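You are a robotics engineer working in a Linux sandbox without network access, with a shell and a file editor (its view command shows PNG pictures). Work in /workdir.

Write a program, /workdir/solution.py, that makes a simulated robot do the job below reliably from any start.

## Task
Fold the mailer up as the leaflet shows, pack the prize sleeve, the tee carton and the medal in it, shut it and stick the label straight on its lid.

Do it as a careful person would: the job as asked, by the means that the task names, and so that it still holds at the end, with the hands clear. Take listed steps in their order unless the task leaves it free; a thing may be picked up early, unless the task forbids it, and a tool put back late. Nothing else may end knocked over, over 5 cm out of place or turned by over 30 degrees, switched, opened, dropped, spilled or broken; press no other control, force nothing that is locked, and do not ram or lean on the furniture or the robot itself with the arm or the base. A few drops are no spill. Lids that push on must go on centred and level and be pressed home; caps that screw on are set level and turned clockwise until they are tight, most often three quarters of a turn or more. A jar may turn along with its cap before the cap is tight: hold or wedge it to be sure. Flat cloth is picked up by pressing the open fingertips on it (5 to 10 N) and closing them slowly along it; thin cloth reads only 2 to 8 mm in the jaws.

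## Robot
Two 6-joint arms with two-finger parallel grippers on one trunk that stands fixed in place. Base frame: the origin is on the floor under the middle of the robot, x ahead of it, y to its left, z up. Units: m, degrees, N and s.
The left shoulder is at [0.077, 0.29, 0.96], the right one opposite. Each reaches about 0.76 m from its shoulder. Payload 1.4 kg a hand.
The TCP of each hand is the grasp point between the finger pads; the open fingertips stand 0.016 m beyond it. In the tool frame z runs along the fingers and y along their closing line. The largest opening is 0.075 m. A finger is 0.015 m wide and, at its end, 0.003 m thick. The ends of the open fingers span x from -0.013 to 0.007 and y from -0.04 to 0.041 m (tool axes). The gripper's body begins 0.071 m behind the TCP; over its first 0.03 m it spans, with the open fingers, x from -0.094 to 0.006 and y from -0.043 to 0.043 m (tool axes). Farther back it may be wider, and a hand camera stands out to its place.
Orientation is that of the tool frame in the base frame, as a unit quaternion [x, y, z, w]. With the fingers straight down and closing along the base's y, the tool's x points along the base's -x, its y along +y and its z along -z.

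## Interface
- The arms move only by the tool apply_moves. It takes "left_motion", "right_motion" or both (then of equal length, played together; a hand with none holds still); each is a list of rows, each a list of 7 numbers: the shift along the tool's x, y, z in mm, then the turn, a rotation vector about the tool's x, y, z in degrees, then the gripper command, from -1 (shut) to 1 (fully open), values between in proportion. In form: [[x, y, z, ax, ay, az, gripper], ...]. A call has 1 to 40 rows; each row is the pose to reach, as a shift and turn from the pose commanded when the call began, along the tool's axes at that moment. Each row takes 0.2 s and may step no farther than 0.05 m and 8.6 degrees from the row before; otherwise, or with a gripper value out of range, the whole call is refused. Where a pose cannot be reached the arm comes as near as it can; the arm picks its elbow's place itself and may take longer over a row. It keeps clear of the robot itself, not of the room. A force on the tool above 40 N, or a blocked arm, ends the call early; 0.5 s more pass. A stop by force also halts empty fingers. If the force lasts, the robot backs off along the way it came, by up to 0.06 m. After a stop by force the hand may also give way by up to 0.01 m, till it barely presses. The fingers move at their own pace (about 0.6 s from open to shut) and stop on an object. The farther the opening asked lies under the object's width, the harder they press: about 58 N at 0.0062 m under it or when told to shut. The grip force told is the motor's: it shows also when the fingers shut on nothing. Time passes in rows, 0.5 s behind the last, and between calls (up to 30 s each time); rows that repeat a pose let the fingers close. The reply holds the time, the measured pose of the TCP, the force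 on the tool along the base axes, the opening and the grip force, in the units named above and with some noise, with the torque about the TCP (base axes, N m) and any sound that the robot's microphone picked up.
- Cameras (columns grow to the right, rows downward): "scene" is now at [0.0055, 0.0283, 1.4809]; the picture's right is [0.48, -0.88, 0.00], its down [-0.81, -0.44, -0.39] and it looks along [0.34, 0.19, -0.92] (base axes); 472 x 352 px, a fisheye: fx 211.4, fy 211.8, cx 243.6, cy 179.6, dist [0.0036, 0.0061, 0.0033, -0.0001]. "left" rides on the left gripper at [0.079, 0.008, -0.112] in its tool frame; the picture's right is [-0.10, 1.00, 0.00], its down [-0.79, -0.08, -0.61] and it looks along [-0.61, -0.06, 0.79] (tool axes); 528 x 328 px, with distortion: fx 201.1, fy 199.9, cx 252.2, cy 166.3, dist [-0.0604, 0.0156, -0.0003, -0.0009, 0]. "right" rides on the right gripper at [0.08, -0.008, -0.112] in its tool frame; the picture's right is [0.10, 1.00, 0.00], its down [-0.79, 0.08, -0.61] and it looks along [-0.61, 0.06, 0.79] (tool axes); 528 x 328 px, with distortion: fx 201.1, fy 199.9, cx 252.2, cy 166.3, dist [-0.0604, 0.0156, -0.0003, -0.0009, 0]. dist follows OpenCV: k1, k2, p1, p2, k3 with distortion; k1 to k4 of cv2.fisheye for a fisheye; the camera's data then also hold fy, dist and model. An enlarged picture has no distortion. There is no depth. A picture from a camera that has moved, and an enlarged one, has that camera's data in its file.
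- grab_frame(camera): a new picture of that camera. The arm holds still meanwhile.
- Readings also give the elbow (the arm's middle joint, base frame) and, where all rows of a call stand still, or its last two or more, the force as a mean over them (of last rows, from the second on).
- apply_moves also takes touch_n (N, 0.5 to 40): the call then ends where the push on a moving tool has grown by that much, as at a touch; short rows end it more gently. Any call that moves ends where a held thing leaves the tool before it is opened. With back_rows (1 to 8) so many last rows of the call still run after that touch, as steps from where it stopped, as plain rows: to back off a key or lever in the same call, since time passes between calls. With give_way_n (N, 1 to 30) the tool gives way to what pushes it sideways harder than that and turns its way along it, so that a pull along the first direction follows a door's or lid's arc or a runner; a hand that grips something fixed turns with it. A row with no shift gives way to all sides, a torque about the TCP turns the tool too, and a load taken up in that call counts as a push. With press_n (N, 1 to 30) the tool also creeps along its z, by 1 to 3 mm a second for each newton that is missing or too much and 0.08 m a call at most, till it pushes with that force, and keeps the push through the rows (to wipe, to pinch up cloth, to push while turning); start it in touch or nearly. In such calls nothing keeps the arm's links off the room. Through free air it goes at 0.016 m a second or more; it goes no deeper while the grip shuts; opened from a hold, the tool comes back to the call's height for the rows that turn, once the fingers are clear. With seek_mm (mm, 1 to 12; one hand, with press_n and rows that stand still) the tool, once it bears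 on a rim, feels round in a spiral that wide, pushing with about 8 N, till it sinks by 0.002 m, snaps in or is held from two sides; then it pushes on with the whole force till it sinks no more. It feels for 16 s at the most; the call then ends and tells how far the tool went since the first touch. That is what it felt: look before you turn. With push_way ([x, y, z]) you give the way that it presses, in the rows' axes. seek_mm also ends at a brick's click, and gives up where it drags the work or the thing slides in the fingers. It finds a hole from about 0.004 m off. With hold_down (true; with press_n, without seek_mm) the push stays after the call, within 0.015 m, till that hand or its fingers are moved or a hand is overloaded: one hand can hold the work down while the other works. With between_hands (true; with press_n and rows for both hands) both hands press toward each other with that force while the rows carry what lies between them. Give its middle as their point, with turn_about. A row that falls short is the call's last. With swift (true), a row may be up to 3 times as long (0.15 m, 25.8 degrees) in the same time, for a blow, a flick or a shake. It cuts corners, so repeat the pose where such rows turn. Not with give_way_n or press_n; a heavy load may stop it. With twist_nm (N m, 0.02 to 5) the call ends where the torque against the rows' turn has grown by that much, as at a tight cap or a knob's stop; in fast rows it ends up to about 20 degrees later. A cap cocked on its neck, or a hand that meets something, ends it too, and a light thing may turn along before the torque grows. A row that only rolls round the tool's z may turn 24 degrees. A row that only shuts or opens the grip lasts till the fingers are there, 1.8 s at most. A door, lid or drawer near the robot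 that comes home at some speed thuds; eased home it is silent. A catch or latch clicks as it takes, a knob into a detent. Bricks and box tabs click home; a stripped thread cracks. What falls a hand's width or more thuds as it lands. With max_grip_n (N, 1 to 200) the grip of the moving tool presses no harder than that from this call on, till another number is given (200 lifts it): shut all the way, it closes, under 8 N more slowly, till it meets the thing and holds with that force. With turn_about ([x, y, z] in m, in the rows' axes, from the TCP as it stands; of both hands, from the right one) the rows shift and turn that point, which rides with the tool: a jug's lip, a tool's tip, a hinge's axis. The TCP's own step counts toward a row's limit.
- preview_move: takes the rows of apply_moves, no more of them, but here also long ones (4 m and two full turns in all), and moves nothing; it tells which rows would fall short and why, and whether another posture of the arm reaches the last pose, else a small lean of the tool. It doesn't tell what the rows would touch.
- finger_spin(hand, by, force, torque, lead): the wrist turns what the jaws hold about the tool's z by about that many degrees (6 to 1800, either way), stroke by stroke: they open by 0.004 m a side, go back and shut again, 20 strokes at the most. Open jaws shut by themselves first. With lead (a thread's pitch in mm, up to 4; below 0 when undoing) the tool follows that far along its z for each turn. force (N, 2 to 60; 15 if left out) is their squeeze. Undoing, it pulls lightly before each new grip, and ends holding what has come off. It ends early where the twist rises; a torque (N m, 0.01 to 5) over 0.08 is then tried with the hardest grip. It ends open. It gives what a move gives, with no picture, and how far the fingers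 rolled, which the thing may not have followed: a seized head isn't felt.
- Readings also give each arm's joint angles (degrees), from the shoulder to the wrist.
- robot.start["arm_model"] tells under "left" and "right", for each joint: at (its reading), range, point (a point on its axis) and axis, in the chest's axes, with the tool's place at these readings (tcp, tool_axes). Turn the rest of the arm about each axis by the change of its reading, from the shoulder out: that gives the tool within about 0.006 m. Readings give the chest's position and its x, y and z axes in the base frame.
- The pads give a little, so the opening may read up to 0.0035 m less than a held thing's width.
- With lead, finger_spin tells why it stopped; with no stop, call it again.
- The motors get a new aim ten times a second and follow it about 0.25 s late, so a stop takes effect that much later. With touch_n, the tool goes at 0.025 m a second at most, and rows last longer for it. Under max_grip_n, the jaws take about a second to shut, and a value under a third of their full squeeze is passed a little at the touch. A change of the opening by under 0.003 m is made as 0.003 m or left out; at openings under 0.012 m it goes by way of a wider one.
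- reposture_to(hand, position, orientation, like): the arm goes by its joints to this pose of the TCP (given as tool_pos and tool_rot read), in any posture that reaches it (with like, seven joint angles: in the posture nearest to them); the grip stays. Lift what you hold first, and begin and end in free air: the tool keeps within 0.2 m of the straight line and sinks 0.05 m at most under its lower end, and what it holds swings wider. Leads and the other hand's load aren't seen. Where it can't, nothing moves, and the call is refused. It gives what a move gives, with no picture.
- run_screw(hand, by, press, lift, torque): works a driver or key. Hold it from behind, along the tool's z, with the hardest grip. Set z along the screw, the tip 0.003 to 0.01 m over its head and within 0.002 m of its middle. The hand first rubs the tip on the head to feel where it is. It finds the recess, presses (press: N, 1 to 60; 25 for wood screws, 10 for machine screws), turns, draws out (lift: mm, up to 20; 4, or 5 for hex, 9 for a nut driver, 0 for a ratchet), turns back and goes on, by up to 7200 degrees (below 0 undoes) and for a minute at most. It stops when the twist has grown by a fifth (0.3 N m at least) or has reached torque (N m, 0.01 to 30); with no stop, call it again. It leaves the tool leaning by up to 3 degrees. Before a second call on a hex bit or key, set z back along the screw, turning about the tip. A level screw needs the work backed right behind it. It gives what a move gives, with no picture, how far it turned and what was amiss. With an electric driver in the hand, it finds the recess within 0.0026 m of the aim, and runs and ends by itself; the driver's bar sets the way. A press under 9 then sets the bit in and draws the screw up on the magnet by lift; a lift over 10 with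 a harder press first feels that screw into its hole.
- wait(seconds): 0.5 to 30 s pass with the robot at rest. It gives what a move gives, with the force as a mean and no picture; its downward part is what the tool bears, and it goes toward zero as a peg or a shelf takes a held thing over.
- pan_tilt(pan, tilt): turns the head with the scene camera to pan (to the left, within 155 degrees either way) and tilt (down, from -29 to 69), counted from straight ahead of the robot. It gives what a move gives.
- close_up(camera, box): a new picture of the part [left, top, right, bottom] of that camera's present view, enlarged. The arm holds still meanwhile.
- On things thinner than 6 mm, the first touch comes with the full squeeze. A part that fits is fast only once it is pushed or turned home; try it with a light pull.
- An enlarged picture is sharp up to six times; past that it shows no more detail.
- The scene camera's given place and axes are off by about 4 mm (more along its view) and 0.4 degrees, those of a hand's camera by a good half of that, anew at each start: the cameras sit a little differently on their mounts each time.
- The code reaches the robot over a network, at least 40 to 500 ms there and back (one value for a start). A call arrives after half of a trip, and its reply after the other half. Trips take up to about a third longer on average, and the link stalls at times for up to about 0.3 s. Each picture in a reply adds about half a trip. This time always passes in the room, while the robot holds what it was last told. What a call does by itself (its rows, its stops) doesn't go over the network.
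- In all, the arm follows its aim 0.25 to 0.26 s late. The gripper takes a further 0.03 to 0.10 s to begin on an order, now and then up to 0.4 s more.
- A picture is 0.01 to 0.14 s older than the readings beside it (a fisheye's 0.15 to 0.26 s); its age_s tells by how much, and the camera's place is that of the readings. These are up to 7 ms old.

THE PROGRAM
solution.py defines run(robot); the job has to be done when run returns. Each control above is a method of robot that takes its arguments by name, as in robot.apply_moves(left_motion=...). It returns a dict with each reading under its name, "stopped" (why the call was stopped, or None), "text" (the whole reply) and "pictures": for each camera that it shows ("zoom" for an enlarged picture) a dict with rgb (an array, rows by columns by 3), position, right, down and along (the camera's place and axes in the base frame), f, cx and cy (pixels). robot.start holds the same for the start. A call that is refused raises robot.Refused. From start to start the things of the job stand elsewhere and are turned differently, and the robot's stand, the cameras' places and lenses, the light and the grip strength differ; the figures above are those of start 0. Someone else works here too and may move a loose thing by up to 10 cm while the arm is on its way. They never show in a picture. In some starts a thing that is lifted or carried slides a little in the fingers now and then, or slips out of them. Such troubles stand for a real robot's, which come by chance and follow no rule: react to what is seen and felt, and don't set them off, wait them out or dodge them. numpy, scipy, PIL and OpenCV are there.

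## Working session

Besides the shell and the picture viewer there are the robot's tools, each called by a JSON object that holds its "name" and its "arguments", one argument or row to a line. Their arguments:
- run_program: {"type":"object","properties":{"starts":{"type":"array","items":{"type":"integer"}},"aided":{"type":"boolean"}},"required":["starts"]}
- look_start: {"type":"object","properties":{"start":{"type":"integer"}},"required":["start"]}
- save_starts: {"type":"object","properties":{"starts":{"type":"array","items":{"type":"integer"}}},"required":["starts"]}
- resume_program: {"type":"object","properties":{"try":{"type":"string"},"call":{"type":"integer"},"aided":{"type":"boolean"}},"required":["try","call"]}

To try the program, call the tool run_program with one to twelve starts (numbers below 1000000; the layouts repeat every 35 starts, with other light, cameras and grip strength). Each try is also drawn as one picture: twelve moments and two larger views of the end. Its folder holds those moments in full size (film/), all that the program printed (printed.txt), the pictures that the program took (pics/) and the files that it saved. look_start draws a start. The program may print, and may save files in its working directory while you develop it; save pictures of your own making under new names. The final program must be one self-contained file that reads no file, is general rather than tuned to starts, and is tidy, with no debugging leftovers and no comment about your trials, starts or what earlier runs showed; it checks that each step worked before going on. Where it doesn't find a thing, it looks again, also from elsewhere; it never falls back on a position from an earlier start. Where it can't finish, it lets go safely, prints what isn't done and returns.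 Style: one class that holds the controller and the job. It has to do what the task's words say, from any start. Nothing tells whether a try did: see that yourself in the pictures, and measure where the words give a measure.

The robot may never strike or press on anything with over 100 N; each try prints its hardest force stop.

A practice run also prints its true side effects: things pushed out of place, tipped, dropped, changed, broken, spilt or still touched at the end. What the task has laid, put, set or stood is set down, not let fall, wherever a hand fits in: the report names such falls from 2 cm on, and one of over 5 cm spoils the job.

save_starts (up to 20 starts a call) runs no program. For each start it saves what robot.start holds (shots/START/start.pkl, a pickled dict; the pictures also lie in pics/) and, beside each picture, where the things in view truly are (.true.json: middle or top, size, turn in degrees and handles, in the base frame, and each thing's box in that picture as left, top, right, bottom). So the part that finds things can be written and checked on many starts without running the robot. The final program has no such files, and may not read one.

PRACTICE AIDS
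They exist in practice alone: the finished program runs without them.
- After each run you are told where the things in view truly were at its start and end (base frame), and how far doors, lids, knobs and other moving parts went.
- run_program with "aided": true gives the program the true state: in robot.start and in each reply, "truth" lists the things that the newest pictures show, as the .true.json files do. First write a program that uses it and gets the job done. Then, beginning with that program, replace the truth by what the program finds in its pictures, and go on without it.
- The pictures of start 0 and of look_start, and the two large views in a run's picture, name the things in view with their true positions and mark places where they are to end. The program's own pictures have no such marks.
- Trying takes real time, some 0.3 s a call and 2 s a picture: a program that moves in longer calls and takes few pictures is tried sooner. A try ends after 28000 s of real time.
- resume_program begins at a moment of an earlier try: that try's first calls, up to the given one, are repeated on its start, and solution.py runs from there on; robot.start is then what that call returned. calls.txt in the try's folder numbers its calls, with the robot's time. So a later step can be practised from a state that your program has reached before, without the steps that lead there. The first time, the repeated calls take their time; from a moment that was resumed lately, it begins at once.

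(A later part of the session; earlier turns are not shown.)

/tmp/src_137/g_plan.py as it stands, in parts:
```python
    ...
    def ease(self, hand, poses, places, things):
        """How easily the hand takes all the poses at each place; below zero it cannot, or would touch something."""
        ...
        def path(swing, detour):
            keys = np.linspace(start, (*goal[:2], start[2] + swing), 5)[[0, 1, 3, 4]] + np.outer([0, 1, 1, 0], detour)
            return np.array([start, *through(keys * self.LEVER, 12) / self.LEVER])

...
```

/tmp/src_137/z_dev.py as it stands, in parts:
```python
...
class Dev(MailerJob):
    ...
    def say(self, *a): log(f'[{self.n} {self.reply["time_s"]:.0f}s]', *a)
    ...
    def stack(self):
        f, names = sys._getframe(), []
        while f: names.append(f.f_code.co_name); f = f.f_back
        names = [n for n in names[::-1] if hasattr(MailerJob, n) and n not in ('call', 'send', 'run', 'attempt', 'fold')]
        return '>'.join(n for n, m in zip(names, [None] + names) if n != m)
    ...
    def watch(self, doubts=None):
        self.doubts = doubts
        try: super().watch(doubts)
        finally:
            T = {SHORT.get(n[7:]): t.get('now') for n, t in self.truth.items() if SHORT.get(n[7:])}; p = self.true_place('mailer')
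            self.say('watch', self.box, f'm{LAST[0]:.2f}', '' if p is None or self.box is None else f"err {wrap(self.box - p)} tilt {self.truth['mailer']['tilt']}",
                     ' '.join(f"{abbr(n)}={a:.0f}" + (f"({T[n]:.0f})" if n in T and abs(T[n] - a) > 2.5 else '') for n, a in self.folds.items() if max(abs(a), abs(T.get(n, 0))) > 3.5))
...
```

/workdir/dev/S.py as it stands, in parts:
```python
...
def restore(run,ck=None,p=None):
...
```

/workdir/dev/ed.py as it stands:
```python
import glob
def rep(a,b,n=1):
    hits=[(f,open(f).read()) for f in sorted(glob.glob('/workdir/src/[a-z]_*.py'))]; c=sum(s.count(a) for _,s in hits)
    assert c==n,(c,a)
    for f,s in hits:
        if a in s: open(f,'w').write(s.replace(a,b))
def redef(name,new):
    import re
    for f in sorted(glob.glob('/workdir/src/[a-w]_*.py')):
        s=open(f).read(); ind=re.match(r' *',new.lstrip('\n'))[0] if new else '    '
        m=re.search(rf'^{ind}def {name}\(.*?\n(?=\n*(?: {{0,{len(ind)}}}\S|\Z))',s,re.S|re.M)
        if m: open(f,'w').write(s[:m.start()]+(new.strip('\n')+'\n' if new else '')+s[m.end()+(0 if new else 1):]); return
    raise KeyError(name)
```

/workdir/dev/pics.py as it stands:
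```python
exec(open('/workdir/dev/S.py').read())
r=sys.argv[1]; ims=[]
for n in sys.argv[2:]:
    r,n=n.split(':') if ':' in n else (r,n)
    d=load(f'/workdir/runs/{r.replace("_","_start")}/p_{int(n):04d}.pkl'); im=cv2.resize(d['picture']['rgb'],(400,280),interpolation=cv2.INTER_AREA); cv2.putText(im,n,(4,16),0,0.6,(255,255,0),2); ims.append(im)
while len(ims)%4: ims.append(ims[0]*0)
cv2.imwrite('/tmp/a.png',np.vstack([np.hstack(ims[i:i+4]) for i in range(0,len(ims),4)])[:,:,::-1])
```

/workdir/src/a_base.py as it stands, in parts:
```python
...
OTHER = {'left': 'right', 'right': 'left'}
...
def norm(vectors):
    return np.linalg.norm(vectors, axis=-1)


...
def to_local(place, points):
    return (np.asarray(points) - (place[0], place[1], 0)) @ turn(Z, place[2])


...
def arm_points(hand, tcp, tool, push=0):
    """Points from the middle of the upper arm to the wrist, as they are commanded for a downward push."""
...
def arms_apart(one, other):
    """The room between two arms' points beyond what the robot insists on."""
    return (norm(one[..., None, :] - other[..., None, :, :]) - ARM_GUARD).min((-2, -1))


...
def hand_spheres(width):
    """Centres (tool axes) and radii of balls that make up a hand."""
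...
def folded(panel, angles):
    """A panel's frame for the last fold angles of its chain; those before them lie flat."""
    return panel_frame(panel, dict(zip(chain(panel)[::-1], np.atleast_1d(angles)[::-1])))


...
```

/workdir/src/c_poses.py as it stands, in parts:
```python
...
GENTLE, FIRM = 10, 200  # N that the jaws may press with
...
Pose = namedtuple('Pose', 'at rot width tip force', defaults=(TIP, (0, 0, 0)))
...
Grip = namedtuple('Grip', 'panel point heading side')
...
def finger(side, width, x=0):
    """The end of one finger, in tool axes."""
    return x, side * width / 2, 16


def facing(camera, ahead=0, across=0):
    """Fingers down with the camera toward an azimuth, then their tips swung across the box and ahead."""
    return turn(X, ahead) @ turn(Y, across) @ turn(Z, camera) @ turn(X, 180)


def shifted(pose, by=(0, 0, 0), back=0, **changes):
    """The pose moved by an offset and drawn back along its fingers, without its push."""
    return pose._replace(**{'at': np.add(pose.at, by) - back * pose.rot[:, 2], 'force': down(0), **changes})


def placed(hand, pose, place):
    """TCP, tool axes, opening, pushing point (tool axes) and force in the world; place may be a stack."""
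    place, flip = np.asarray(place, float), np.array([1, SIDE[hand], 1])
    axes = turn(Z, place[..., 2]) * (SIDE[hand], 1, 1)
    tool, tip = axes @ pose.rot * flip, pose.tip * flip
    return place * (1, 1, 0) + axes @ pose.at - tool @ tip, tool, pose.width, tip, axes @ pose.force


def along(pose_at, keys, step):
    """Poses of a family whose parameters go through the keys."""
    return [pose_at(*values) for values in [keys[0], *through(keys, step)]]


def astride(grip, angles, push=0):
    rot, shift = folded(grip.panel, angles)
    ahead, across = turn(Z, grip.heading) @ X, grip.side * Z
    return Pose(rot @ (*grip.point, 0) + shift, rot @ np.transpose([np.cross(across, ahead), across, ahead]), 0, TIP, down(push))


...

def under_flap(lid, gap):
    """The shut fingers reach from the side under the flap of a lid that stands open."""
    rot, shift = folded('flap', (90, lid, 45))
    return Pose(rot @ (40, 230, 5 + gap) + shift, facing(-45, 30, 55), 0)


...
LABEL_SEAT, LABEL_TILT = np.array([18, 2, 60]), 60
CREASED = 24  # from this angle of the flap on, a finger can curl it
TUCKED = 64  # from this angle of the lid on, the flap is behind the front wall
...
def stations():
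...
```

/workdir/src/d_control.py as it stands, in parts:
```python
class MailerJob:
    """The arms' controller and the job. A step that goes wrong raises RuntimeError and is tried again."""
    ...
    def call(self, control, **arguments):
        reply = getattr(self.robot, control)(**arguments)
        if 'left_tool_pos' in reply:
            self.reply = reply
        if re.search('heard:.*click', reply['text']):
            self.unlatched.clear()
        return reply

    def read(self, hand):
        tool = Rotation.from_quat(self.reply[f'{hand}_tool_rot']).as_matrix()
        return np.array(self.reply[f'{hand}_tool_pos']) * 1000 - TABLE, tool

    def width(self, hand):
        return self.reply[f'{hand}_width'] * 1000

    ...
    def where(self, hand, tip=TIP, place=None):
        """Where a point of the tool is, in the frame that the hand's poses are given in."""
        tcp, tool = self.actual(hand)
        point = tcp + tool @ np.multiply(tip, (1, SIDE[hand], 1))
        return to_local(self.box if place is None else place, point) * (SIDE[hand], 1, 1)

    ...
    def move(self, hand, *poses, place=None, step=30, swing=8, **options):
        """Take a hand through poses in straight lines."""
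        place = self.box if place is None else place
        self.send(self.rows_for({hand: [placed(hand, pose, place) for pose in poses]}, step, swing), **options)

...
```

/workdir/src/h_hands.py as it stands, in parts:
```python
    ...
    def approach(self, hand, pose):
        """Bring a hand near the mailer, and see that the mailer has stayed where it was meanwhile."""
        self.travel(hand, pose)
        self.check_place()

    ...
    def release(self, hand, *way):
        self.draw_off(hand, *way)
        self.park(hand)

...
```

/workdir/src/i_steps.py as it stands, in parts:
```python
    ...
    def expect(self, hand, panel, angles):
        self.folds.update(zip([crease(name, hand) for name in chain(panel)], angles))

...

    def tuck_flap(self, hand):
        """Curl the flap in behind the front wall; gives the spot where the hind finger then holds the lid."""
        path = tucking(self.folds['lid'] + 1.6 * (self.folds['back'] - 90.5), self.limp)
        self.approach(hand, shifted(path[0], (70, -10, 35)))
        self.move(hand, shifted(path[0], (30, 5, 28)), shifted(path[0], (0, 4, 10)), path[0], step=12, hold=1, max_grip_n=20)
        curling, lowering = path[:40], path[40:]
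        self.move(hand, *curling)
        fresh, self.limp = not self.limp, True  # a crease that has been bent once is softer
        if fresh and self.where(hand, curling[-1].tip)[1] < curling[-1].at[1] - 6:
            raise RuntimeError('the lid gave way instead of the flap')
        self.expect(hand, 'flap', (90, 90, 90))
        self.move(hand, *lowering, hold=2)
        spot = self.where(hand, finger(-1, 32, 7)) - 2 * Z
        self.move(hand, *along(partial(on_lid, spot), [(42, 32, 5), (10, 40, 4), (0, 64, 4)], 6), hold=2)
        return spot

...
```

```bash
cd /workdir && sed -n 1,40p src/g_plan.py && cat > dev/e50.py <<'E'
exec(open('/workdir/dev/ed.py').read())
redef('tucking','''
def tucking(lid, held=0):
    """Poses that curl the flap under a lid that leans or is held at an angle, and lower it behind the front wall."""
    keys = np.array([(0, 38, 31, 15, 58, 0, 0, 0), (12, 88, 32, 0, 50, 11, 15, 0), (14, 102, 34, 0, 39, 12, 15, 0),
                     (18, 120, 36, 0, 32, 11, 19, 0), (22, 130, 35, 2, 27, 9, 22, 0), (33, 136, 35, 13, 25, 6, 25, 0),
                     (52, 135, 35, 29, 26, 0, 0, 4.5), (72, 128, 36, 42, 32, 0, 0, 5.5)])
    keys[:, 0] = np.maximum(keys[:, 0], held) if held else keys[:, 0] + np.interp(keys[:, 0], (20, 52), (lid, 0))
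    keys[:, 3] = np.maximum(keys[:, 3], keys[:, 0] + keys[:, 1] / 2 - 94)
    return along(on_flap, keys, 2)
''')
E
python3 dev/e50.py && cat > dev/t_wing.py <<'E'
exec(open('/workdir/dev/S.py').read())
js=[]
for d in sorted(glob.glob('/workdir/runs/13[056]_*'))+['/workdir/runs/149_start400']:
    j=restore(os.path.basename(d),9999)
    if 'lid' in j.stations and j.index>=17: js.append(j)
R=tucking(0,18); R=[shifted(R[0],(70,-10,35))]+R[:47:11]
c,r=hand_spheres(30); c2,r2=hand_spheres(58)
print(len(js))
for head,side in ((230,1),(245,1),(260,1),(215,1)):
    g=Grip('wing',(105,159),head,side); out=[]
    for j in js:
        box=j.stations['lid']; P=[astride(g,(90,l,86)) for l in (0,18)]; P+=[shifted(p,20*Z,32) for p in P]
        e=j.ease('left',P,box,j.things)[0]; a=placed('left',P[1],box)[:2]
        ap=min(arms_apart(arm_points('left',*a),arm_points('right',*placed('right',p,box)[:2])) for p in R)
        gap=min((norm((c@a[1].T+a[0])[:,None]-(c2@b[1].T+b[0]))-r[:,None]-r2).min() for b in (placed('right',p,box) for p in R))
        out.append((e,ap,gap))
    out=np.array(out); print(head,side,'min',out.min(0),'p20',np.percentile(out,20,0),'med',np.median(out,0),'400',out[-1], 'tool x,z',P[1].rot[:,0],P[1].rot[:,2])
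E
python3 dev/t_wing.py
```

```text
    # ------------------------------------------------------------ planning

    def room(self, points, things):
        """Distance from each point to the leaflet or the nearest of these things."""
        gaps = [sample(*self.leaflet, np.clip(points, -600, 1100)) if self.leaflet else np.full(points.shape[:-1], np.inf)]
        return np.min(gaps + [cuboid_distance(place, SIZES[name], points) for name, place in things.items() if name in SIZES], 0)

    def fixtures(self):
        return {'block': self.things['block']}

    def ease(self, hand, poses, places, things):
        """How easily the hand takes all the poses at each place; below zero it cannot, or would touch something."""
        places = np.reshape(places, (-1, 3))
        ease = np.full(len(places), self.AMPLE)
        for pose in poses:
            live, (centres, radii) = ease > -self.AMPLE, hand_spheres(pose.width)
            tcp, tool, _, tip, _ = placed(hand, pose, places[live])
            gap = (self.room(tcp[:, None] + centres @ tool.swapaxes(1, 2), things) - radii).min(1)
            if pose.at[2] < 5:  # fingers that bear on the table need it under them
                gap = np.minimum(gap, (tcp + tool @ TIP)[:, 0] - abs(tool[:, 0, 1]) * pose.width / 2 - self.edge - 4)
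            ease[live] = np.min([ease[live], reach_margin(hand, tcp, tool), gap / 2], 0)
        return ease

    def box_ease(self, folds, places):
        """The like for the mailer, which must stay off the fixtures and on the table."""
        places = np.reshape(places, (-1, 1, 3))
        points = to_world(places, outline_points(mailer_solids((0, 0, 0), folds), 35))
        gaps = [self.room(points, self.fixtures()).min(1), points[..., 0].min(1) - max(self.edge - 80, STAND[0]),
                places[:, 0, 0] - self.edge - 65]
        return np.minimum(np.min(gaps, 0) / 2, self.AMPLE)

    def hold_ease(self, station, places, things):
        """The ease of each way to hold the mailer at each place, with regard to the working arm too."""
        (hand, work), = STATIONS[station].work.items()
        places, holder = np.reshape(places, (-1, 3)), OTHER[hand]

        def arm(side, pose, push):
            tcp, tool = placed(side, pose, places)[:2]
            error = self.error(side, inverse(side, *placed(side, pose, WORKPLACE)[:2]))
            return arm_points(side, tcp - error[:3], matrix_of(-error[3:]) @ tool, push)
31
230 1 min [  9.  117.   28.5] p20 [  9.  117.   28.5] med [  9.  117.   28.5] 400 [  9.  117.   28.5] tool x,z [ 0.1 -0.5 -0.8] [-0.   0.8 -0.5]
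245 1 min [ 9.  86.4 24.2] p20 [ 9.  86.4 24.2] med [ 9.  86.4 24.2] 400 [ 9.  86.4 24.2] tool x,z [ 0.1 -0.7 -0.7] [-0.   0.7 -0.7]
260 1 min [ 9.  63.9 25.6] p20 [ 9.  63.9 25.6] med [ 9.  63.9 25.6] 400 [ 9.  63.9 25.6] tool x,z [ 0.1 -0.9 -0.5] [-0.   0.5 -0.9]
215 1 min [  7.1 150.6  37.1] p20 [  7.1 150.6  37.1] med [  7.4 150.6  37.1] 400 [  9.  150.6  37.1] tool x,z [ 0.  -0.3 -1. ] [-0.1  1.  -0.3]
```

```bash
cd /workdir && cat > dev/e51.py <<'E'
exec(open('/workdir/dev/ed.py').read())
rep('''def under_flap(lid, gap):''','''def caging(lid, width):
    """The jaws loosely round the lid and its folded wing, from the side, so that the lid cannot sink."""
    rot, shift = folded('lid', (90.8, lid))
    return Pose(rot @ (59, 130, 23) + shift, facing(0, lid, 60), width)


def under_flap(lid, gap):''')
rep('''CREASED = 24 ''','''CAGED = 14  # the angle to which a caged lid can sink
CREASED = 24 ''')
redef('tuck_flap','''
    def cage_lid(self, hand):
        ready = caging(self.folds['lid'], 75)
        self.approach(hand, shifted(ready, 20 * Z, 65))
        self.move(hand, shifted(ready, back=35), ready, caging(CAGED - 5, 64), caging(CAGED - 5, 53), step=12, hold=2, max_grip_n=GENTLE)
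        self.folds['lid'] = CAGED
        with suppress(RuntimeError):
            self.watch()

    def tuck_flap(self, hand):
        """Curl the flap in behind the front wall; gives the spot where the hind finger then holds the lid."""
        caged = self.limp
        if caged:
            self.cage_lid(OTHER[hand])
        path = tucking(self.folds['lid'] + 1.6 * (self.folds['back'] - 90.5), CAGED * caged)
        curled = 45 if caged else 39
        self.approach(hand, shifted(path[0], (70, -10, 35)))
        self.move(hand, shifted(path[0], (30, 5, 28)), shifted(path[0], (0, 4, 10)), path[0], step=12, hold=1, max_grip_n=20)
        self.limp = True  # once it has been bent, the lid's crease is too soft to bear the finger's push again
        self.move(hand, *path[:curled + 1])
        if caged:
            self.release(OTHER[hand], 75, 50, 20)
        elif self.where(hand, path[curled].tip)[1] < path[curled].at[1] - 6:
            raise RuntimeError('the lid gave way instead of the flap')
        self.expect(hand, 'flap', (90, 90, 90))
        self.move(hand, *path[curled + 1:], hold=2)
        spot = self.where(hand, finger(-1, 32, 7)) - 2 * Z
        self.move(hand, *along(partial(on_lid, spot), [(42, 32, 5), (10, 40, 4), (0, 64, 4)], 6), hold=2)
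        return spot
''')
E
python3 dev/e51.py && cat > dev/t_wing.py <<'E'
exec(open('/workdir/dev/S.py').read())
js=[]
for d in sorted(glob.glob('/workdir/runs/13[056]_*'))+['/workdir/runs/149_start400']:
    j=restore(os.path.basename(d),9999)
    if 'lid' in j.stations and j.index>=17: js.append(j)
R=tucking(0,14); print(len(R),len(tucking(0)),R[45].width); R=[shifted(R[0],(70,-10,35))]+R[:47:11]
c,r=hand_spheres(53); c2,r2=hand_spheres(58); out=[]
for j in js:
    box=j.stations['lid']; P=[caging(l,75) for l in (0,9,18)]; P+=[shifted(p,20*Z,65) for p in P]
    e=j.ease('left',P,box,j.things)[0]; a=placed('left',P[1],box)[:2]
    ap=min(arms_apart(arm_points('left',*a),arm_points('right',*placed('right',p,box)[:2])) for p in R)
    gap=min((norm((c@a[1].T+a[0])[:,None]-(c2@b[1].T+b[0]))-r[:,None]-r2).min() for b in (placed('right',p,box) for p in R))
    out.append((e,ap,gap,((c@a[1].T+a[0])[:,2]-r).min()))
out=np.array(out); print('min',out.min(0),'p20',np.percentile(out,20,0),'med',np.median(out,0),'400',out[-1],P[1].at,P[1].rot[:,1])
E
python3 dev/t_wing.py; cat > src/x16.py <<'E'
def trace(self, hand, pose):
    self.call('grab_frame', camera='left'); T = self.truth
    try:
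        L, F, W = (T.get(n, {}).get('now', np.nan) for n in ('mailer lid', 'mailer tuck flap', 'mailer left lid wing'))
        d = to_local(self.box, np.array(T['mailer']['centre']) * 1000)[:2].round() if 'mailer' in T else ''
        w = self.width(hand); a = self.where(hand, finger(1, w, 7)); rot, shift = folded('flap', (90.8, L, F))
        self.say(f'TR L={L:.0f} T={F:.0f} W={W:.0f} w={w:.0f} lw={self.width("left"):.1f} G={self.reply["left_finger_force"]}', d, 'at', np.round(pose.at)[1:], 'lag', (a - pose.at)[1:], 'on flap', ((a - shift) @ rot - (0, 200.6, 0))[1:])
    except Exception as e: self.say('trace error', repr(e))
Dev.trace = trace
def move2(self, hand, *poses, **k):
    if len(poses) < 45 or not self.stack().endswith('tuck_flap'): return MailerJob.move(self, hand, *poses, **k)
    for i in range(0, len(poses), 12):
        MailerJob.move(self, hand, *poses[i:i + 12]); self.trace(hand, poses[i:i + 12][-1])
Dev.move = move2
E
dev/mk x=x16.py from=149_400:509 stop=18 tries=2
```

```text
81 81 31.166666666666668
min [  9.  188.5  59.9  42.4] p20 [  9.  188.5  59.9  42.4] med [  9.  189.3  59.9  42.4] 400 [  9.  189.3  59.9  42.4] [59.  21.5 78.1] [ 0.  -1.  -0.2]
```

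{"name": "resume_program", "arguments": {
  "try": "149_start400",
  "call": 509,
  "aided": true
}}

```text
start 400: the program ran to its end; ended at 1325 s after 41 calls; force stops 0; side effects: none; picture: runs/154_start400/film.png
truly, at the start (base frame, m): mailer middle [0.388, -0.039, 0.741], turned -105.0 degrees; prize sleeve middle [0.541, 0.204, 0.761], turned 38.0 degrees; mailer inside top [0.392, -0.04, 0.743], turned -105.0 degrees; tee carton middle [0.357, 0.211, 0.749], turned 92.0 degrees; medal middle [0.346, -0.275, 0.749], turned -20.0 degrees; label middle [0.527, -0.262, 0.804], turned -80.0 degrees; mailer right wall top middle [0.35, -0.178, 0.741], turned to -0.0 degrees (shut 90.0, open 0.0); mailer right inner wall middle [0.342, -0.207, 0.741], turned to -0.0 degrees (shut 90.0, open 0.0); mailer right outer wall middle [0.358, -0.147, 0.741], turned to -0.0 degrees (shut 90.0, open 0.0); mailer right back ear middle [0.434, -0.157, 0.741], turned to 0.0 degrees (shut 90.0, open 0.0); mailer right front ear middle [0.288, -0.116, 0.741], turned to -0.0 degrees (shut 90.0, open 0.0); mailer right lid wing middle [0.511, -0.169, 0.741], turned to 0.0 degrees (shut 90.0, open 0.0); mailer back wall middle [0.463, -0.06, 0.741], turned to -0.0 degrees (shut 90.0, open 0.0); mailer front wall middle [0.314, -0.018, 0.741], turned to 0.0 degrees (shut 90.0, open 0.0); label block middle [0.555, -0.257, 0.772], turned -80.0 degrees; mailer lid middle [0.536, -0.08, 0.741], turned to -0.0 degrees (shut 90.0, open 0.0)
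truly, at the end (base frame, m): mailer middle [0.403, 0.014, 0.741], turned -88.0 degrees; label middle [0.527, -0.262, 0.804], turned -80.0 degrees; mailer left wall top middle [0.401, 0.094, 0.798], turned to 94.8 degrees (shut 90.0, open 0.0); label block middle [0.555, -0.257, 0.772], turned -80.0 degrees; mailer left front ear middle [0.373, 0.093, 0.769], turned to 89.4 degrees (shut 90.0, open 0.0); mailer left outer wall middle [0.401, 0.097, 0.77], turned to 89.5 degrees (shut 90.0, open 0.0); mailer left inner wall middle [0.401, 0.09, 0.77], turned to 84.4 degrees (shut 90.0, open 0.0)
truly, parts that move: mailer right wall top turns from 90 (shut) to 0 (open) degrees: -0 at the start, -0 to 94.8 on the way, 94.8 at the end; mailer right inner wall turns from 90 (shut) to 0 (open) degrees: -0 at the start, -0 to 84.5 on the way, 84.5 at the end; mailer right outer wall turns from 90 (shut) to 0 (open) degrees: -0 at the start, -0 to 89.5 on the way, 89.5 at the end; mailer right back ear turns from 90 (shut) to 0 (open) degrees: 0 at the start, 0 to 0 on the way, 0 at the end; mailer right front ear turns from 90 (shut) to 0 (open) degrees: -0 at the start, -0 to 89.4 on the way, 89.4 at the end; mailer right lid wing turns from 90 (shut) to 0 (open) degrees: 0 at the start, 0 to 88.9 on the way, 88.9 at the end; mailer back wall turns from 90 (shut) to 0 (open) degrees: -0 at the start, -0 to 91.3 on the way, 91.3 at the end; mailer front wall turns from 90 (shut) to 0 (open) degrees: 0 at the start, 0 to 89.5 on the way, 89.1 at the end
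retry 520 shutting the lid : the lid gave way instead of the flap
halt at 17
```

```bash
cd /workdir; r=$(ls -d runs/154*); sed -E 's/ +/ /g; s/\[ /[/g; s/ Lo=.*//; s/^\[([0-9]+) [0-9]+s\]/\1/' $r/log.txt | cut -c1-130; python3 dev/pics.py 154_400 $(ls $r | grep -oE "^p_[0-9]+" | cut -c3- | awk '$1+0>520' | head -8 | sed 's/^0*//')
```

```text
509 == STEP 17 shutting the lid
516 watch [414.4 23.8 -81.7] m0.87 err [1.4 5.8 0.3] tilt 0 F=89 B=91 L=15 T=49
518 side truth [91.3, 14.5, 47.9]
520 watch [414.2 23.7 -81.7] m0.85 err [1.2 5.7 0.3] tilt 0 F=89 B=91 L=16 T=48
520 FAILED shutting the lid : the lid gave way instead of the flap / None ['shut_lid', 'tuck_flap']
520 == STEP 17 shutting the lid
524 watch [414.8 23.8 -82.1] m0.84 err [1.8 5.8 -0.1] tilt 0 F=90 B=91 L=12 T=49
529 TR L=14 T=56 W=86 w=55 lw=52.8 G=0.5 [4. -4.] at [-6. 160.] lag [4.7 1.2] on flap [27.9 -1.8]
531 TR L=15 T=72 W=86 w=52 lw=53.2 G=1.2 [4. -3.] at [-8. 147.] lag [6.3 4.2] on flap [23.7 -1.2]
533 TR L=16 T=92 W=85 w=39 lw=53.2 G=1.9 [4. -3.] at [-7. 134.] lag [6. 9.] on flap [22.3 -1.9]
535 TR L=16 T=125 W=85 w=29 lw=53.2 G=1.9 [3. -4.] at [-7. 121.] lag [2.7 3.5] on flap [34.7 -4.4]
546 watch [405.1 19.7 -88.4] m0.89 err [2.1 5.7 -0.4] tilt 0 F=89 B=91 L=90 T=90
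548 side truth [91.3, 91.4, 88.1]
550 watch [405.1 19.6 -88.4] m0.88 err [2.1 5.6 -0.4] tilt 0 F=89 B=91 L=90 T=90
550 END real 165 cpu 4
```

View /tmp/a.png

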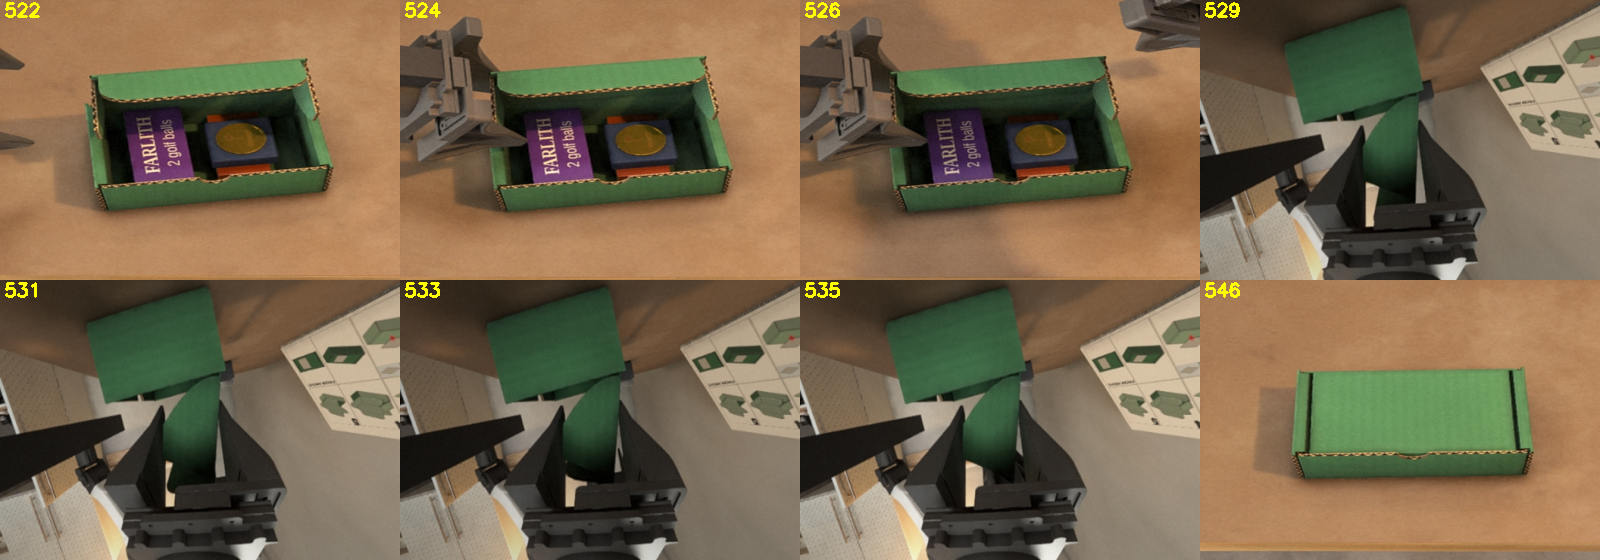

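```bash
cd /workdir && cat src/[a-w]_*.py > solution.py && python3 -m py_compile solution.py && cp solution.py dev/solution_155.py && wc solution.py && grep -n "truth\|open(\|pickle\|Dev\|TODO\|debug" solution.py | head; grep -n "^class \|^def " solution.py; python3 -m pyflakes solution.py 2>/dev/null | head; diff dev/solution_147.py solution.py | head -220
```

```text
  1873  12704 101270 solution.py
1666:    def reopen(self, hand='right'):
1713:            self.reopen()
30:def sin(angle):
34:def cos(angle):
38:def atan(y, x):
42:def norm(vectors):
46:def wrap(angle, period=360):
50:def turn(axis, angle):
57:def matrix_of(vector):
61:def vector_of(matrix):
65:def to_world(place, points):
70:def to_local(place, points):
74:def through(keys, step):
95:def forward(hand, q):
107:def inverse(hand, tcp, tool):
125:def reach_margin(hand, tcp, tool):
136:def nearest_joints(hand, tcp, tool, tip):
147:def arm_points(hand, tcp, tool, push=0):
158:def arms_apart(one, other):
163:def error_basis(hand, q):
179:def hand_spheres(width):
198:def both_halves(half):
225:def crease(panel, hand):
230:def panel_frame(panel, folds):
240:def chain(panel):
245:def folded(panel, angles):
250:def panel_faces(panel):
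265:def mailer_solids(place, folds, panels=PANELS):
279:def thing_solids(name, place, base=0, slope=0):
290:def outline_points(solids, pitch=12):
296:def cuboid_distance(place, size, points):
306:def project(camera, points):
323:def top_view(camera, centre, radius, pitch, spheres):
338:def shadow(eye, points):
344:def shrink(image, factor):
348:def disc(view, radius):
352:def colour_map(view, thing):
380:def render(view, solids, coarse):
392:def missing(view, name, place, base=0):
398:def likely_folds(view, colour, place, expected, doubts):
414:def search(view, colour, solids_at, near, yaws, coarse):
425:def sample(view, image, points):
430:def fit(view, colour, solids_for, guess, spread, reaches=(12, 7, 4, 2.5), start=None):
492:def down(newtons):
496:def finger(side, width, x=0):
501:def facing(camera, ahead=0, across=0):
506:def shifted(pose, by=(0, 0, 0), back=0, **changes):
511:def placed(hand, pose, place):
519:def along(pose_at, keys, step):
524:def astride(grip, angles, push=0):
530:def bending(grip, keys, push=0):
535:def outward(rim):
540:def depth(rim):
544:def pinching(rim, tilt=0, width=75, push=0):
550:def scooping(rim, low=3):
558:def lifting(rim):
562:def straddling(lean):
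567:def behind_side(angle):
574:def raising(angle=45):
580:def over_side(x, z, lean, inward, push):
586:def latching(lean):
592:def on_flap(lid, flap, reach, ahead, width, flap_moment, lid_moment, push):
602:def tucking(lid, held=0):
612:def caging(lid, width):
618:def under_flap(lid, gap):
624:def on_lid(at, ahead, width, push):
629:def on_prize(name, lean=30):
634:def packing(name, hand):
645:def on_label(tilt, across, y=-23, z=0):
687:def stations():
716:class MailerJob:
1872:def run(robot):
602,603c602,603
< def tucking(lid):
<     """Poses that curl the flap under a lid that leans by this angle, and lower it behind the front wall."""
---
> def tucking(lid, held=0):
>     """Poses that curl the flap under a lid that leans or is held at an angle, and lower it behind the front wall."""
607c607
<     keys[:, 0] += np.interp(keys[:, 0], (20, 52), (lid, 0))
---
>     keys[:, 0] = np.maximum(keys[:, 0], held) if held else keys[:, 0] + np.interp(keys[:, 0], (20, 52), (lid, 0))
611a612,617
> def caging(lid, width):
>     """The jaws loosely round the lid and its folded wing, from the side, so that the lid cannot sink."""
>     rot, shift = folded('lid', (90.8, lid))
>     return Pose(rot @ (59, 130, 23) + shift, facing(0, lid, 60), width)
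> 
> 
633a640,641
>     if name == 'tee carton':  # it too ends against the back wall, out of the flap's way
>         keys[2:] = [(x, y + 2, z + 14), (x, y + 7, z + 7), (x, y + 7, z - 1)]
646a655
> CAGED = 14  # the angle to which a caged lid can sink
724c733
<         self.edge, self.leaflet, self.sighted = None, None, None
---
>         self.edge, self.leaflet, self.sighted, self.limp = None, None, None, False
1604c1613
<         """Whether a prize lies in its place; the tall sleeve must also leave room for the others and for the flap."""
---
>         """Whether a prize lies in its place; those on the floor must also leave room for the flap and for each other."""
1609c1618
<         place = self.measure(name, seat, base=CARD) if name == 'sleeve' else None
---
>         place = None if name == 'medal' else self.measure(name, seat, base=CARD)
1613c1622
<         return corners[:, 0].max() < 2 and corners[:, 1].min() > -45
---
>         return corners[:, 1].min() > -45 and (name != 'sleeve' or corners[:, 0].max() < 2)
1671a1681,1688
>     def cage_lid(self, hand):
>         ready = caging(self.folds['lid'], 75)
>         self.approach(hand, shifted(ready, 20 * Z, 65))
>         self.move(hand, shifted(ready, back=35), ready, caging(CAGED - 5, 64), caging(CAGED - 5, 53), step=12, hold=2, max_grip_n=GENTLE)
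>         self.folds['lid'] = CAGED
>         with suppress(RuntimeError):
>             self.watch()
> 
1674c1691,1695
<         path = tucking(self.folds['lid'] + 1.6 * (self.folds['back'] - 90.5))
---
>         caged = self.limp
>         if caged:
>             self.cage_lid(OTHER[hand])
>         path = tucking(self.folds['lid'] + 1.6 * (self.folds['back'] - 90.5), CAGED * caged)
>         curled = 45 if caged else 39
1676a1698,1703
>         self.limp = True  # once it has been bent, the lid's crease is too soft to bear the finger's push again
>         self.move(hand, *path[:curled + 1])
>         if caged:
>             self.release(OTHER[hand], 75, 50, 20)
>         elif self.where(hand, path[curled].tip)[1] < path[curled].at[1] - 6:
>             raise RuntimeError('the lid gave way instead of the flap')
1678c1705
<         self.move(hand, *path, hold=2)
---
>         self.move(hand, *path[curled + 1:], hold=2)
```

{"name": "run_program", "arguments": {
  "starts": [407,408,409,410,411,412,413,414,416,417,435,439]
}}

```text
start 407: the program ran to its end; ended at 1347 s after 517 calls; force stops 0; side effects: none; picture: runs/155_start407/film.png
truly, at the start (base frame, m): mailer middle [0.381, 0.127, 0.741], turned -83.0 degrees; prize sleeve middle [0.515, 0.434, 0.761], turned 109.0 degrees; mailer inside top [0.385, 0.128, 0.743], turned -83.0 degrees; tee carton middle [0.417, 0.442, 0.749], turned -29.0 degrees; medal middle [0.487, -0.104, 0.749], turned 171.0 degrees; label middle [0.601, -0.04, 0.804], turned -97.0 degrees; mailer left inner wall middle [0.36, 0.301, 0.741], turned to -0.0 degrees (shut 90.0, open 0.0); mailer left wall top middle [0.363, 0.27, 0.741], turned to -0.0 degrees (shut 90.0, open 0.0); mailer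 left front ear middle [0.293, 0.218, 0.741], turned to -0.0 degrees (shut 90.0, open 0.0); mailer left outer wall middle [0.367, 0.238, 0.741], turned to -0.0 degrees (shut 90.0, open 0.0); mailer right inner wall middle [0.403, -0.046, 0.741], turned to -0.0 degrees (shut 90.0, open 0.0); mailer left back ear middle [0.444, 0.237, 0.741], turned to 0.0 degrees (shut 90.0, open 0.0)
truly, at the end (base frame, m): mailer middle [0.396, 0.004, 0.741], turned -91.0 degrees; prize sleeve middle [0.4, 0.041, 0.764], turned 178.0 degrees; tee carton middle [0.404, -0.02, 0.752], turned -3.0 degrees; label middle [0.396, -0.014, 0.798], turned -92.0 degrees; mailer left wall top middle [0.399, 0.084, 0.798], turned to 94.7 degrees (shut 90.0, open 0.0); mailer left front ear middle [0.37, 0.085, 0.769], turned to 89.4 degrees (shut 90.0, open 0.0)
truly, parts that move: mailer left inner wall turns from 90 (shut) to 0 (open) degrees: -0 at the start, -0 to 106.5 on the way, 84.5 at the end; mailer left wall top turns from 90 (shut) to 0 (open) degrees: -0 at the start, -0 to 98.8 on the way, 94.7 at the end; mailer left front ear turns from 90 (shut) to 0 (open) degrees: -0 at the start, -25.2 to 144.9 on the way, 89.4 at the end; mailer left outer wall turns from 90 (shut) to 0 (open) degrees: -0 at the start, -3.1 to 90.4 on the way, 89.5 at the end; mailer right inner wall turns from 90 (shut) to 0 (open) degrees: -0 at the start, -0 to 109.3 on the way, 84.5 at the end; mailer left back ear turns from 90 (shut) to 0 (open) degrees: 0 at the start, -1.5 to 137.7 on the way, 89.4 at the end; mailer front wall turns from 90 (shut) to 0 (open) degrees: 0 at the start, 0 to 147.1 on the way, 89.1 at the end; mailer left lid wing turns from 90 (shut) to 0 (open) degrees: 0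 at the start, -9.8 to 144.4 on the way, 88.9 at the end
The mailer is folded, packed, shut and labelled.

start 408: the program ran to its end; ended at 1158 s after 522 calls; force stops 0; side effects: none; picture: runs/155_start408/film.png
truly, at the start (base frame, m): mailer middle [0.421, 0.089, 0.741], turned -104.0 degrees; prize sleeve middle [0.643, 0.24, 0.761], turned 55.0 degrees; mailer inside top [0.425, 0.088, 0.743], turned -104.0 degrees; tee carton middle [0.432, 0.389, 0.749], turned -22.0 degrees; medal middle [0.4, -0.228, 0.749], turned -63.0 degrees; label middle [0.653, -0.235, 0.804], turned -118.0 degrees; mailer left front ear middle [0.372, 0.205, 0.741], turned to -0.0 degrees (shut 90.0, open 0.0); mailer front wall middle [0.346, 0.107, 0.741], turned to 0.0 degrees (shut 90.0, open 0.0); mailer right inner wall middle [0.378, -0.081, 0.741], turned to -0.0 degrees (shut 90.0, open 0.0); mailer left outer wall middle [0.448, 0.197, 0.741], turned to -0.0 degrees (shut 90.0, open 0.0); mailer right wall top middle [0.386, -0.051, 0.741], turned to -0.0 degrees (shut 90.0, open 0.0); mailer left wall top middle [0.456, 0.228, 0.741], turned to -0.0 degrees (shut 90.0, open 0.0); mailer right outer wall middle [0.394, -0.02, 0.741], turned to -0.0 degrees (shut 90.0, open 0.0); mailer right front ear middle [0.323, 0.009, 0.741], turned to -0.0 degrees (shut 90.0, open 0.0); mailer left inner wall middle [0.463, 0.258, 0.741], turned to -0.0 degrees (shut 90.0, open 0.0); mailer left back ear middle [0.519, 0.168, 0.741], turned to 0.0 degrees (shut 90.0, open 0.0)
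truly, at the end (base frame, m): mailer middle [0.415, 0.016, 0.741], turned -86.0 degrees; prize sleeve middle [0.415, 0.058, 0.764], turned 3.0 degrees; tee carton middle [0.425, -0.006, 0.752], turned 3.0 degrees; label middle [0.415, -0.001, 0.798], turned -87.0 degrees; mailer left wall top middle [0.41, 0.096, 0.798], turned to 94.7 degrees (shut 90.0, open 0.0); mailer left front ear middle [0.382, 0.095, 0.769], turned to 89.4 degrees (shut 90.0, open 0.0); mailer left outer wall middle [0.41, 0.1, 0.77], turned to 89.5 degrees (shut 90.0, open 0.0); mailer left inner wall middle [0.41, 0.093, 0.77], turned to 84.5 degrees (shut 90.0, open 0.0); mailer left lid wing middle [0.412, 0.089, 0.776], turned to 88.9 degrees (shut 90.0, open 0.0)
truly, parts that move: mailer left front ear turns from 90 (shut) to 0 (open) degrees: -0 at the start, -25.3 to 144.5 on the way, 89.4 at the end; mailer front wall turns from 90 (shut) to 0 (open) degrees: 0 at the start, 0 to 147.2 on the way, 89.1 at the end; mailer right inner wall turns from 90 (shut) to 0 (open) degrees: -0 at the start, -0 to 105.5 on the way, 84.5 at the end; mailer left outer wall turns from 90 (shut) to 0 (open) degrees: -0 at the start, -3 to 90.4 on the way, 89.5 at the end; mailer right wall top turns from 90 (shut) to 0 (open) degrees: -0 at the start, -0.2 to 98.4 on the way, 94.7 at the end; mailer left wall top turns from 90 (shut) to 0 (open) degrees: -0 at the start, -0 to 98.8 on the way, 94.7 at the end; mailer right outer wall turns from 90 (shut) to 0 (open) degrees: -0 at the start, -1.1 to 90.4 on the way, 89.5 at the end; mailer right front ear turns from 90 (shut) to 0 (open) degrees: -0 at the start, -25.3 to 145.2 on the way, 89.4 at the end
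The mailer is folded, packed, shut and labelled.

start 409: the program ran to its end; ended at 1374 s after 592 calls; force stops 0; side effects: none; picture: runs/155_start409/film.png
truly, at the start (base frame, m): mailer middle [0.376, 0.159, 0.741], turned -79.0 degrees; prize sleeve middle [0.642, 0.316, 0.761], turned 171.0 degrees; mailer inside top [0.38, 0.16, 0.743], turned -79.0 degrees; tee carton middle [0.494, 0.42, 0.749], turned -131.0 degrees; medal middle [0.391, -0.204, 0.749], turned 170.0 degrees; label middle [0.519, -0.158, 0.804], turned -105.0 degrees; mailer right front ear middle [0.322, 0.045, 0.741], turned to -0.0 degrees (shut 90.0, open 0.0); mailer right wall top middle [0.404, 0.018, 0.741], turned to -0.0 degrees (shut 90.0, open 0.0); mailer right inner wall middle [0.411, -0.012, 0.741], turned to -0.0 degrees (shut 90.0, open 0.0); mailer right outer wall middle [0.398, 0.049, 0.741], turned to -0.0 degrees (shut 90.0, open 0.0); mailer front wall middle [0.301, 0.144, 0.741], turned to 0.0 degrees (shut 90.0, open 0.0); mailer right back ear middle [0.471, 0.075, 0.741], turned to 0.0 degrees (shut 90.0, open 0.0); mailer left front ear middle [0.282, 0.243, 0.741], turned to -0.0 degrees (shut 90.0, open 0.0); mailer back wall middle [0.452, 0.174, 0.741], turned to -0.0 degrees (shut 90.0, open 0.0); mailer left inner wall middle [0.342, 0.33, 0.741], turned to -0.0 degrees (shut 90.0, open 0.0); label block middle [0.546, -0.165, 0.772], turned -105.0 degrees
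truly, at the end (base frame, m): mailer middle [0.385, -0.005, 0.741], turned -90.0 degrees; prize sleeve middle [0.387, 0.031, 0.764], turned 180.0 degrees; mailer inside top [0.389, -0.005, 0.743], turned -90.0 degrees; tee carton middle [0.393, -0.03, 0.752], turned 180.0 degrees; label middle [0.387, -0.023, 0.798], turned -90.0 degrees; mailer left wall top middle [0.384, 0.075, 0.798], turned to 94.8 degrees (shut 90.0, open 0.0); mailer right wall top middle [0.385, -0.085, 0.798], turned to 94.8 degrees (shut 90.0, open 0.0); mailer left front ear middle [0.356, 0.075, 0.769], turned to 89.4 degrees (shut 90.0, open 0.0); mailer right front ear middle [0.357, -0.086, 0.769], turned to 89.4 degrees (shut 90.0, open 0.0); mailer left outer wall middle [0.384, 0.078, 0.77], turned to 89.5 degrees (shut 90.0, open 0.0); mailer right outer wall middle [0.385, -0.089, 0.77], turned to 89.5 degrees (shut 90.0, open 0.0)
truly, parts that move: mailer right front ear turns from 90 (shut) to 0 (open) degrees: -0 at the start, -24.2 to 144.7 on the way, 89.4 at the end; mailer right wall top turns from 90 (shut) to 0 (open) degrees: -0 at the start, -0.2 to 106.8 on the way, 94.8 at the end; mailer right inner wall turns from 90 (shut) to 0 (open) degrees: -0 at the start, -1.6 to 109.9 on the way, 84.5 at the end; mailer right outer wall turns from 90 (shut) to 0 (open) degrees: -0 at the start, -0.8 to 90.4 on the way, 89.5 at the end; mailer front wall turns from 90 (shut) to 0 (open) degrees: 0 at the start, 0 to 146.8 on the way, 89.1 at the end; mailer right back ear turns from 90 (shut) to 0 (open) degrees: 0 at the start, -1.3 to 134.5 on the way, 89.4 at the end; mailer left front ear turns from 90 (shut) to 0 (open) degrees: -0 at the start, -24.2 to 144.9 on the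 way, 89.4 at the end; mailer back wall turns from 90 (shut) to 0 (open) degrees: -0 at the start, -0 to 137 on the way, 91.3 at the end
The mailer is folded, packed, shut and labelled.

start 410: the program ran to its end; ended at 1258 s after 524 calls; force stops 0; side effects: none; picture: runs/155_start410/film.png
truly, at the start (base frame, m): mailer middle [0.323, 0.035, 0.741], turned -108.0 degrees; prize sleeve middle [0.514, 0.254, 0.761], turned 112.0 degrees; mailer inside top [0.327, 0.034, 0.743], turned -108.0 degrees; tee carton middle [0.365, 0.297, 0.749], turned -141.0 degrees; medal middle [0.298, -0.239, 0.749], turned -46.0 degrees; label middle [0.469, -0.234, 0.804], turned -119.0 degrees; mailer right back ear middle [0.363, -0.085, 0.741], turned to 0.0 degrees (shut 90.0, open 0.0); mailer right inner wall middle [0.268, -0.131, 0.741], turned to -0.0 degrees (shut 90.0, open 0.0); mailer right wall top middle [0.278, -0.102, 0.741], turned to -0.0 degrees (shut 90.0, open 0.0); mailer right lid wing middle [0.44, -0.101, 0.741], turned to 0.0 degrees (shut 90.0, open 0.0); mailer right outer wall middle [0.288, -0.072, 0.741], turned to -0.0 degrees (shut 90.0, open 0.0); label block middle [0.494, -0.248, 0.772], turned -119.0 degrees; mailer left front ear middle [0.282, 0.155, 0.741], turned to -0.0 degrees (shut 90.0, open 0.0); mailer left outer wall middle [0.358, 0.141, 0.741], turned to -0.0 degrees (shut 90.0, open 0.0); mailer left wall top middle [0.368, 0.171, 0.741], turned to -0.0 degrees (shut 90.0, open 0.0); mailer left inner wall middle [0.377, 0.201, 0.741], turned to -0.0 degrees (shut 90.0, open 0.0)
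truly, at the end (base frame, m): mailer middle [0.406, 0.031, 0.741], turned -83.0 degrees; prize sleeve middle [0.404, 0.067, 0.764], turned -175.0 degrees; mailer inside top [0.41, 0.032, 0.743], turned -83.0 degrees; tee carton middle [0.418, 0.008, 0.752], turned -173.0 degrees; label middle [0.409, 0.014, 0.798], turned -83.0 degrees; label block middle [0.493, -0.247, 0.772], turned -119.0 degrees; mailer left wall top middle [0.397, 0.111, 0.798], turned to 94.7 degrees (shut 90.0, open 0.0); mailer left front ear middle [0.369, 0.107, 0.769], turned to 89.4 degrees (shut 90.0, open 0.0); mailer left outer wall middle [0.396, 0.114, 0.77], turned to 89.5 degrees (shut 90.0, open 0.0); mailer left inner wall middle [0.397, 0.107, 0.77], turned to 84.5 degrees (shut 90.0, open 0.0); mailer left lid wing middle [0.399, 0.103, 0.776], turned to 88.9 degrees (shut 90.0, open 0.0)
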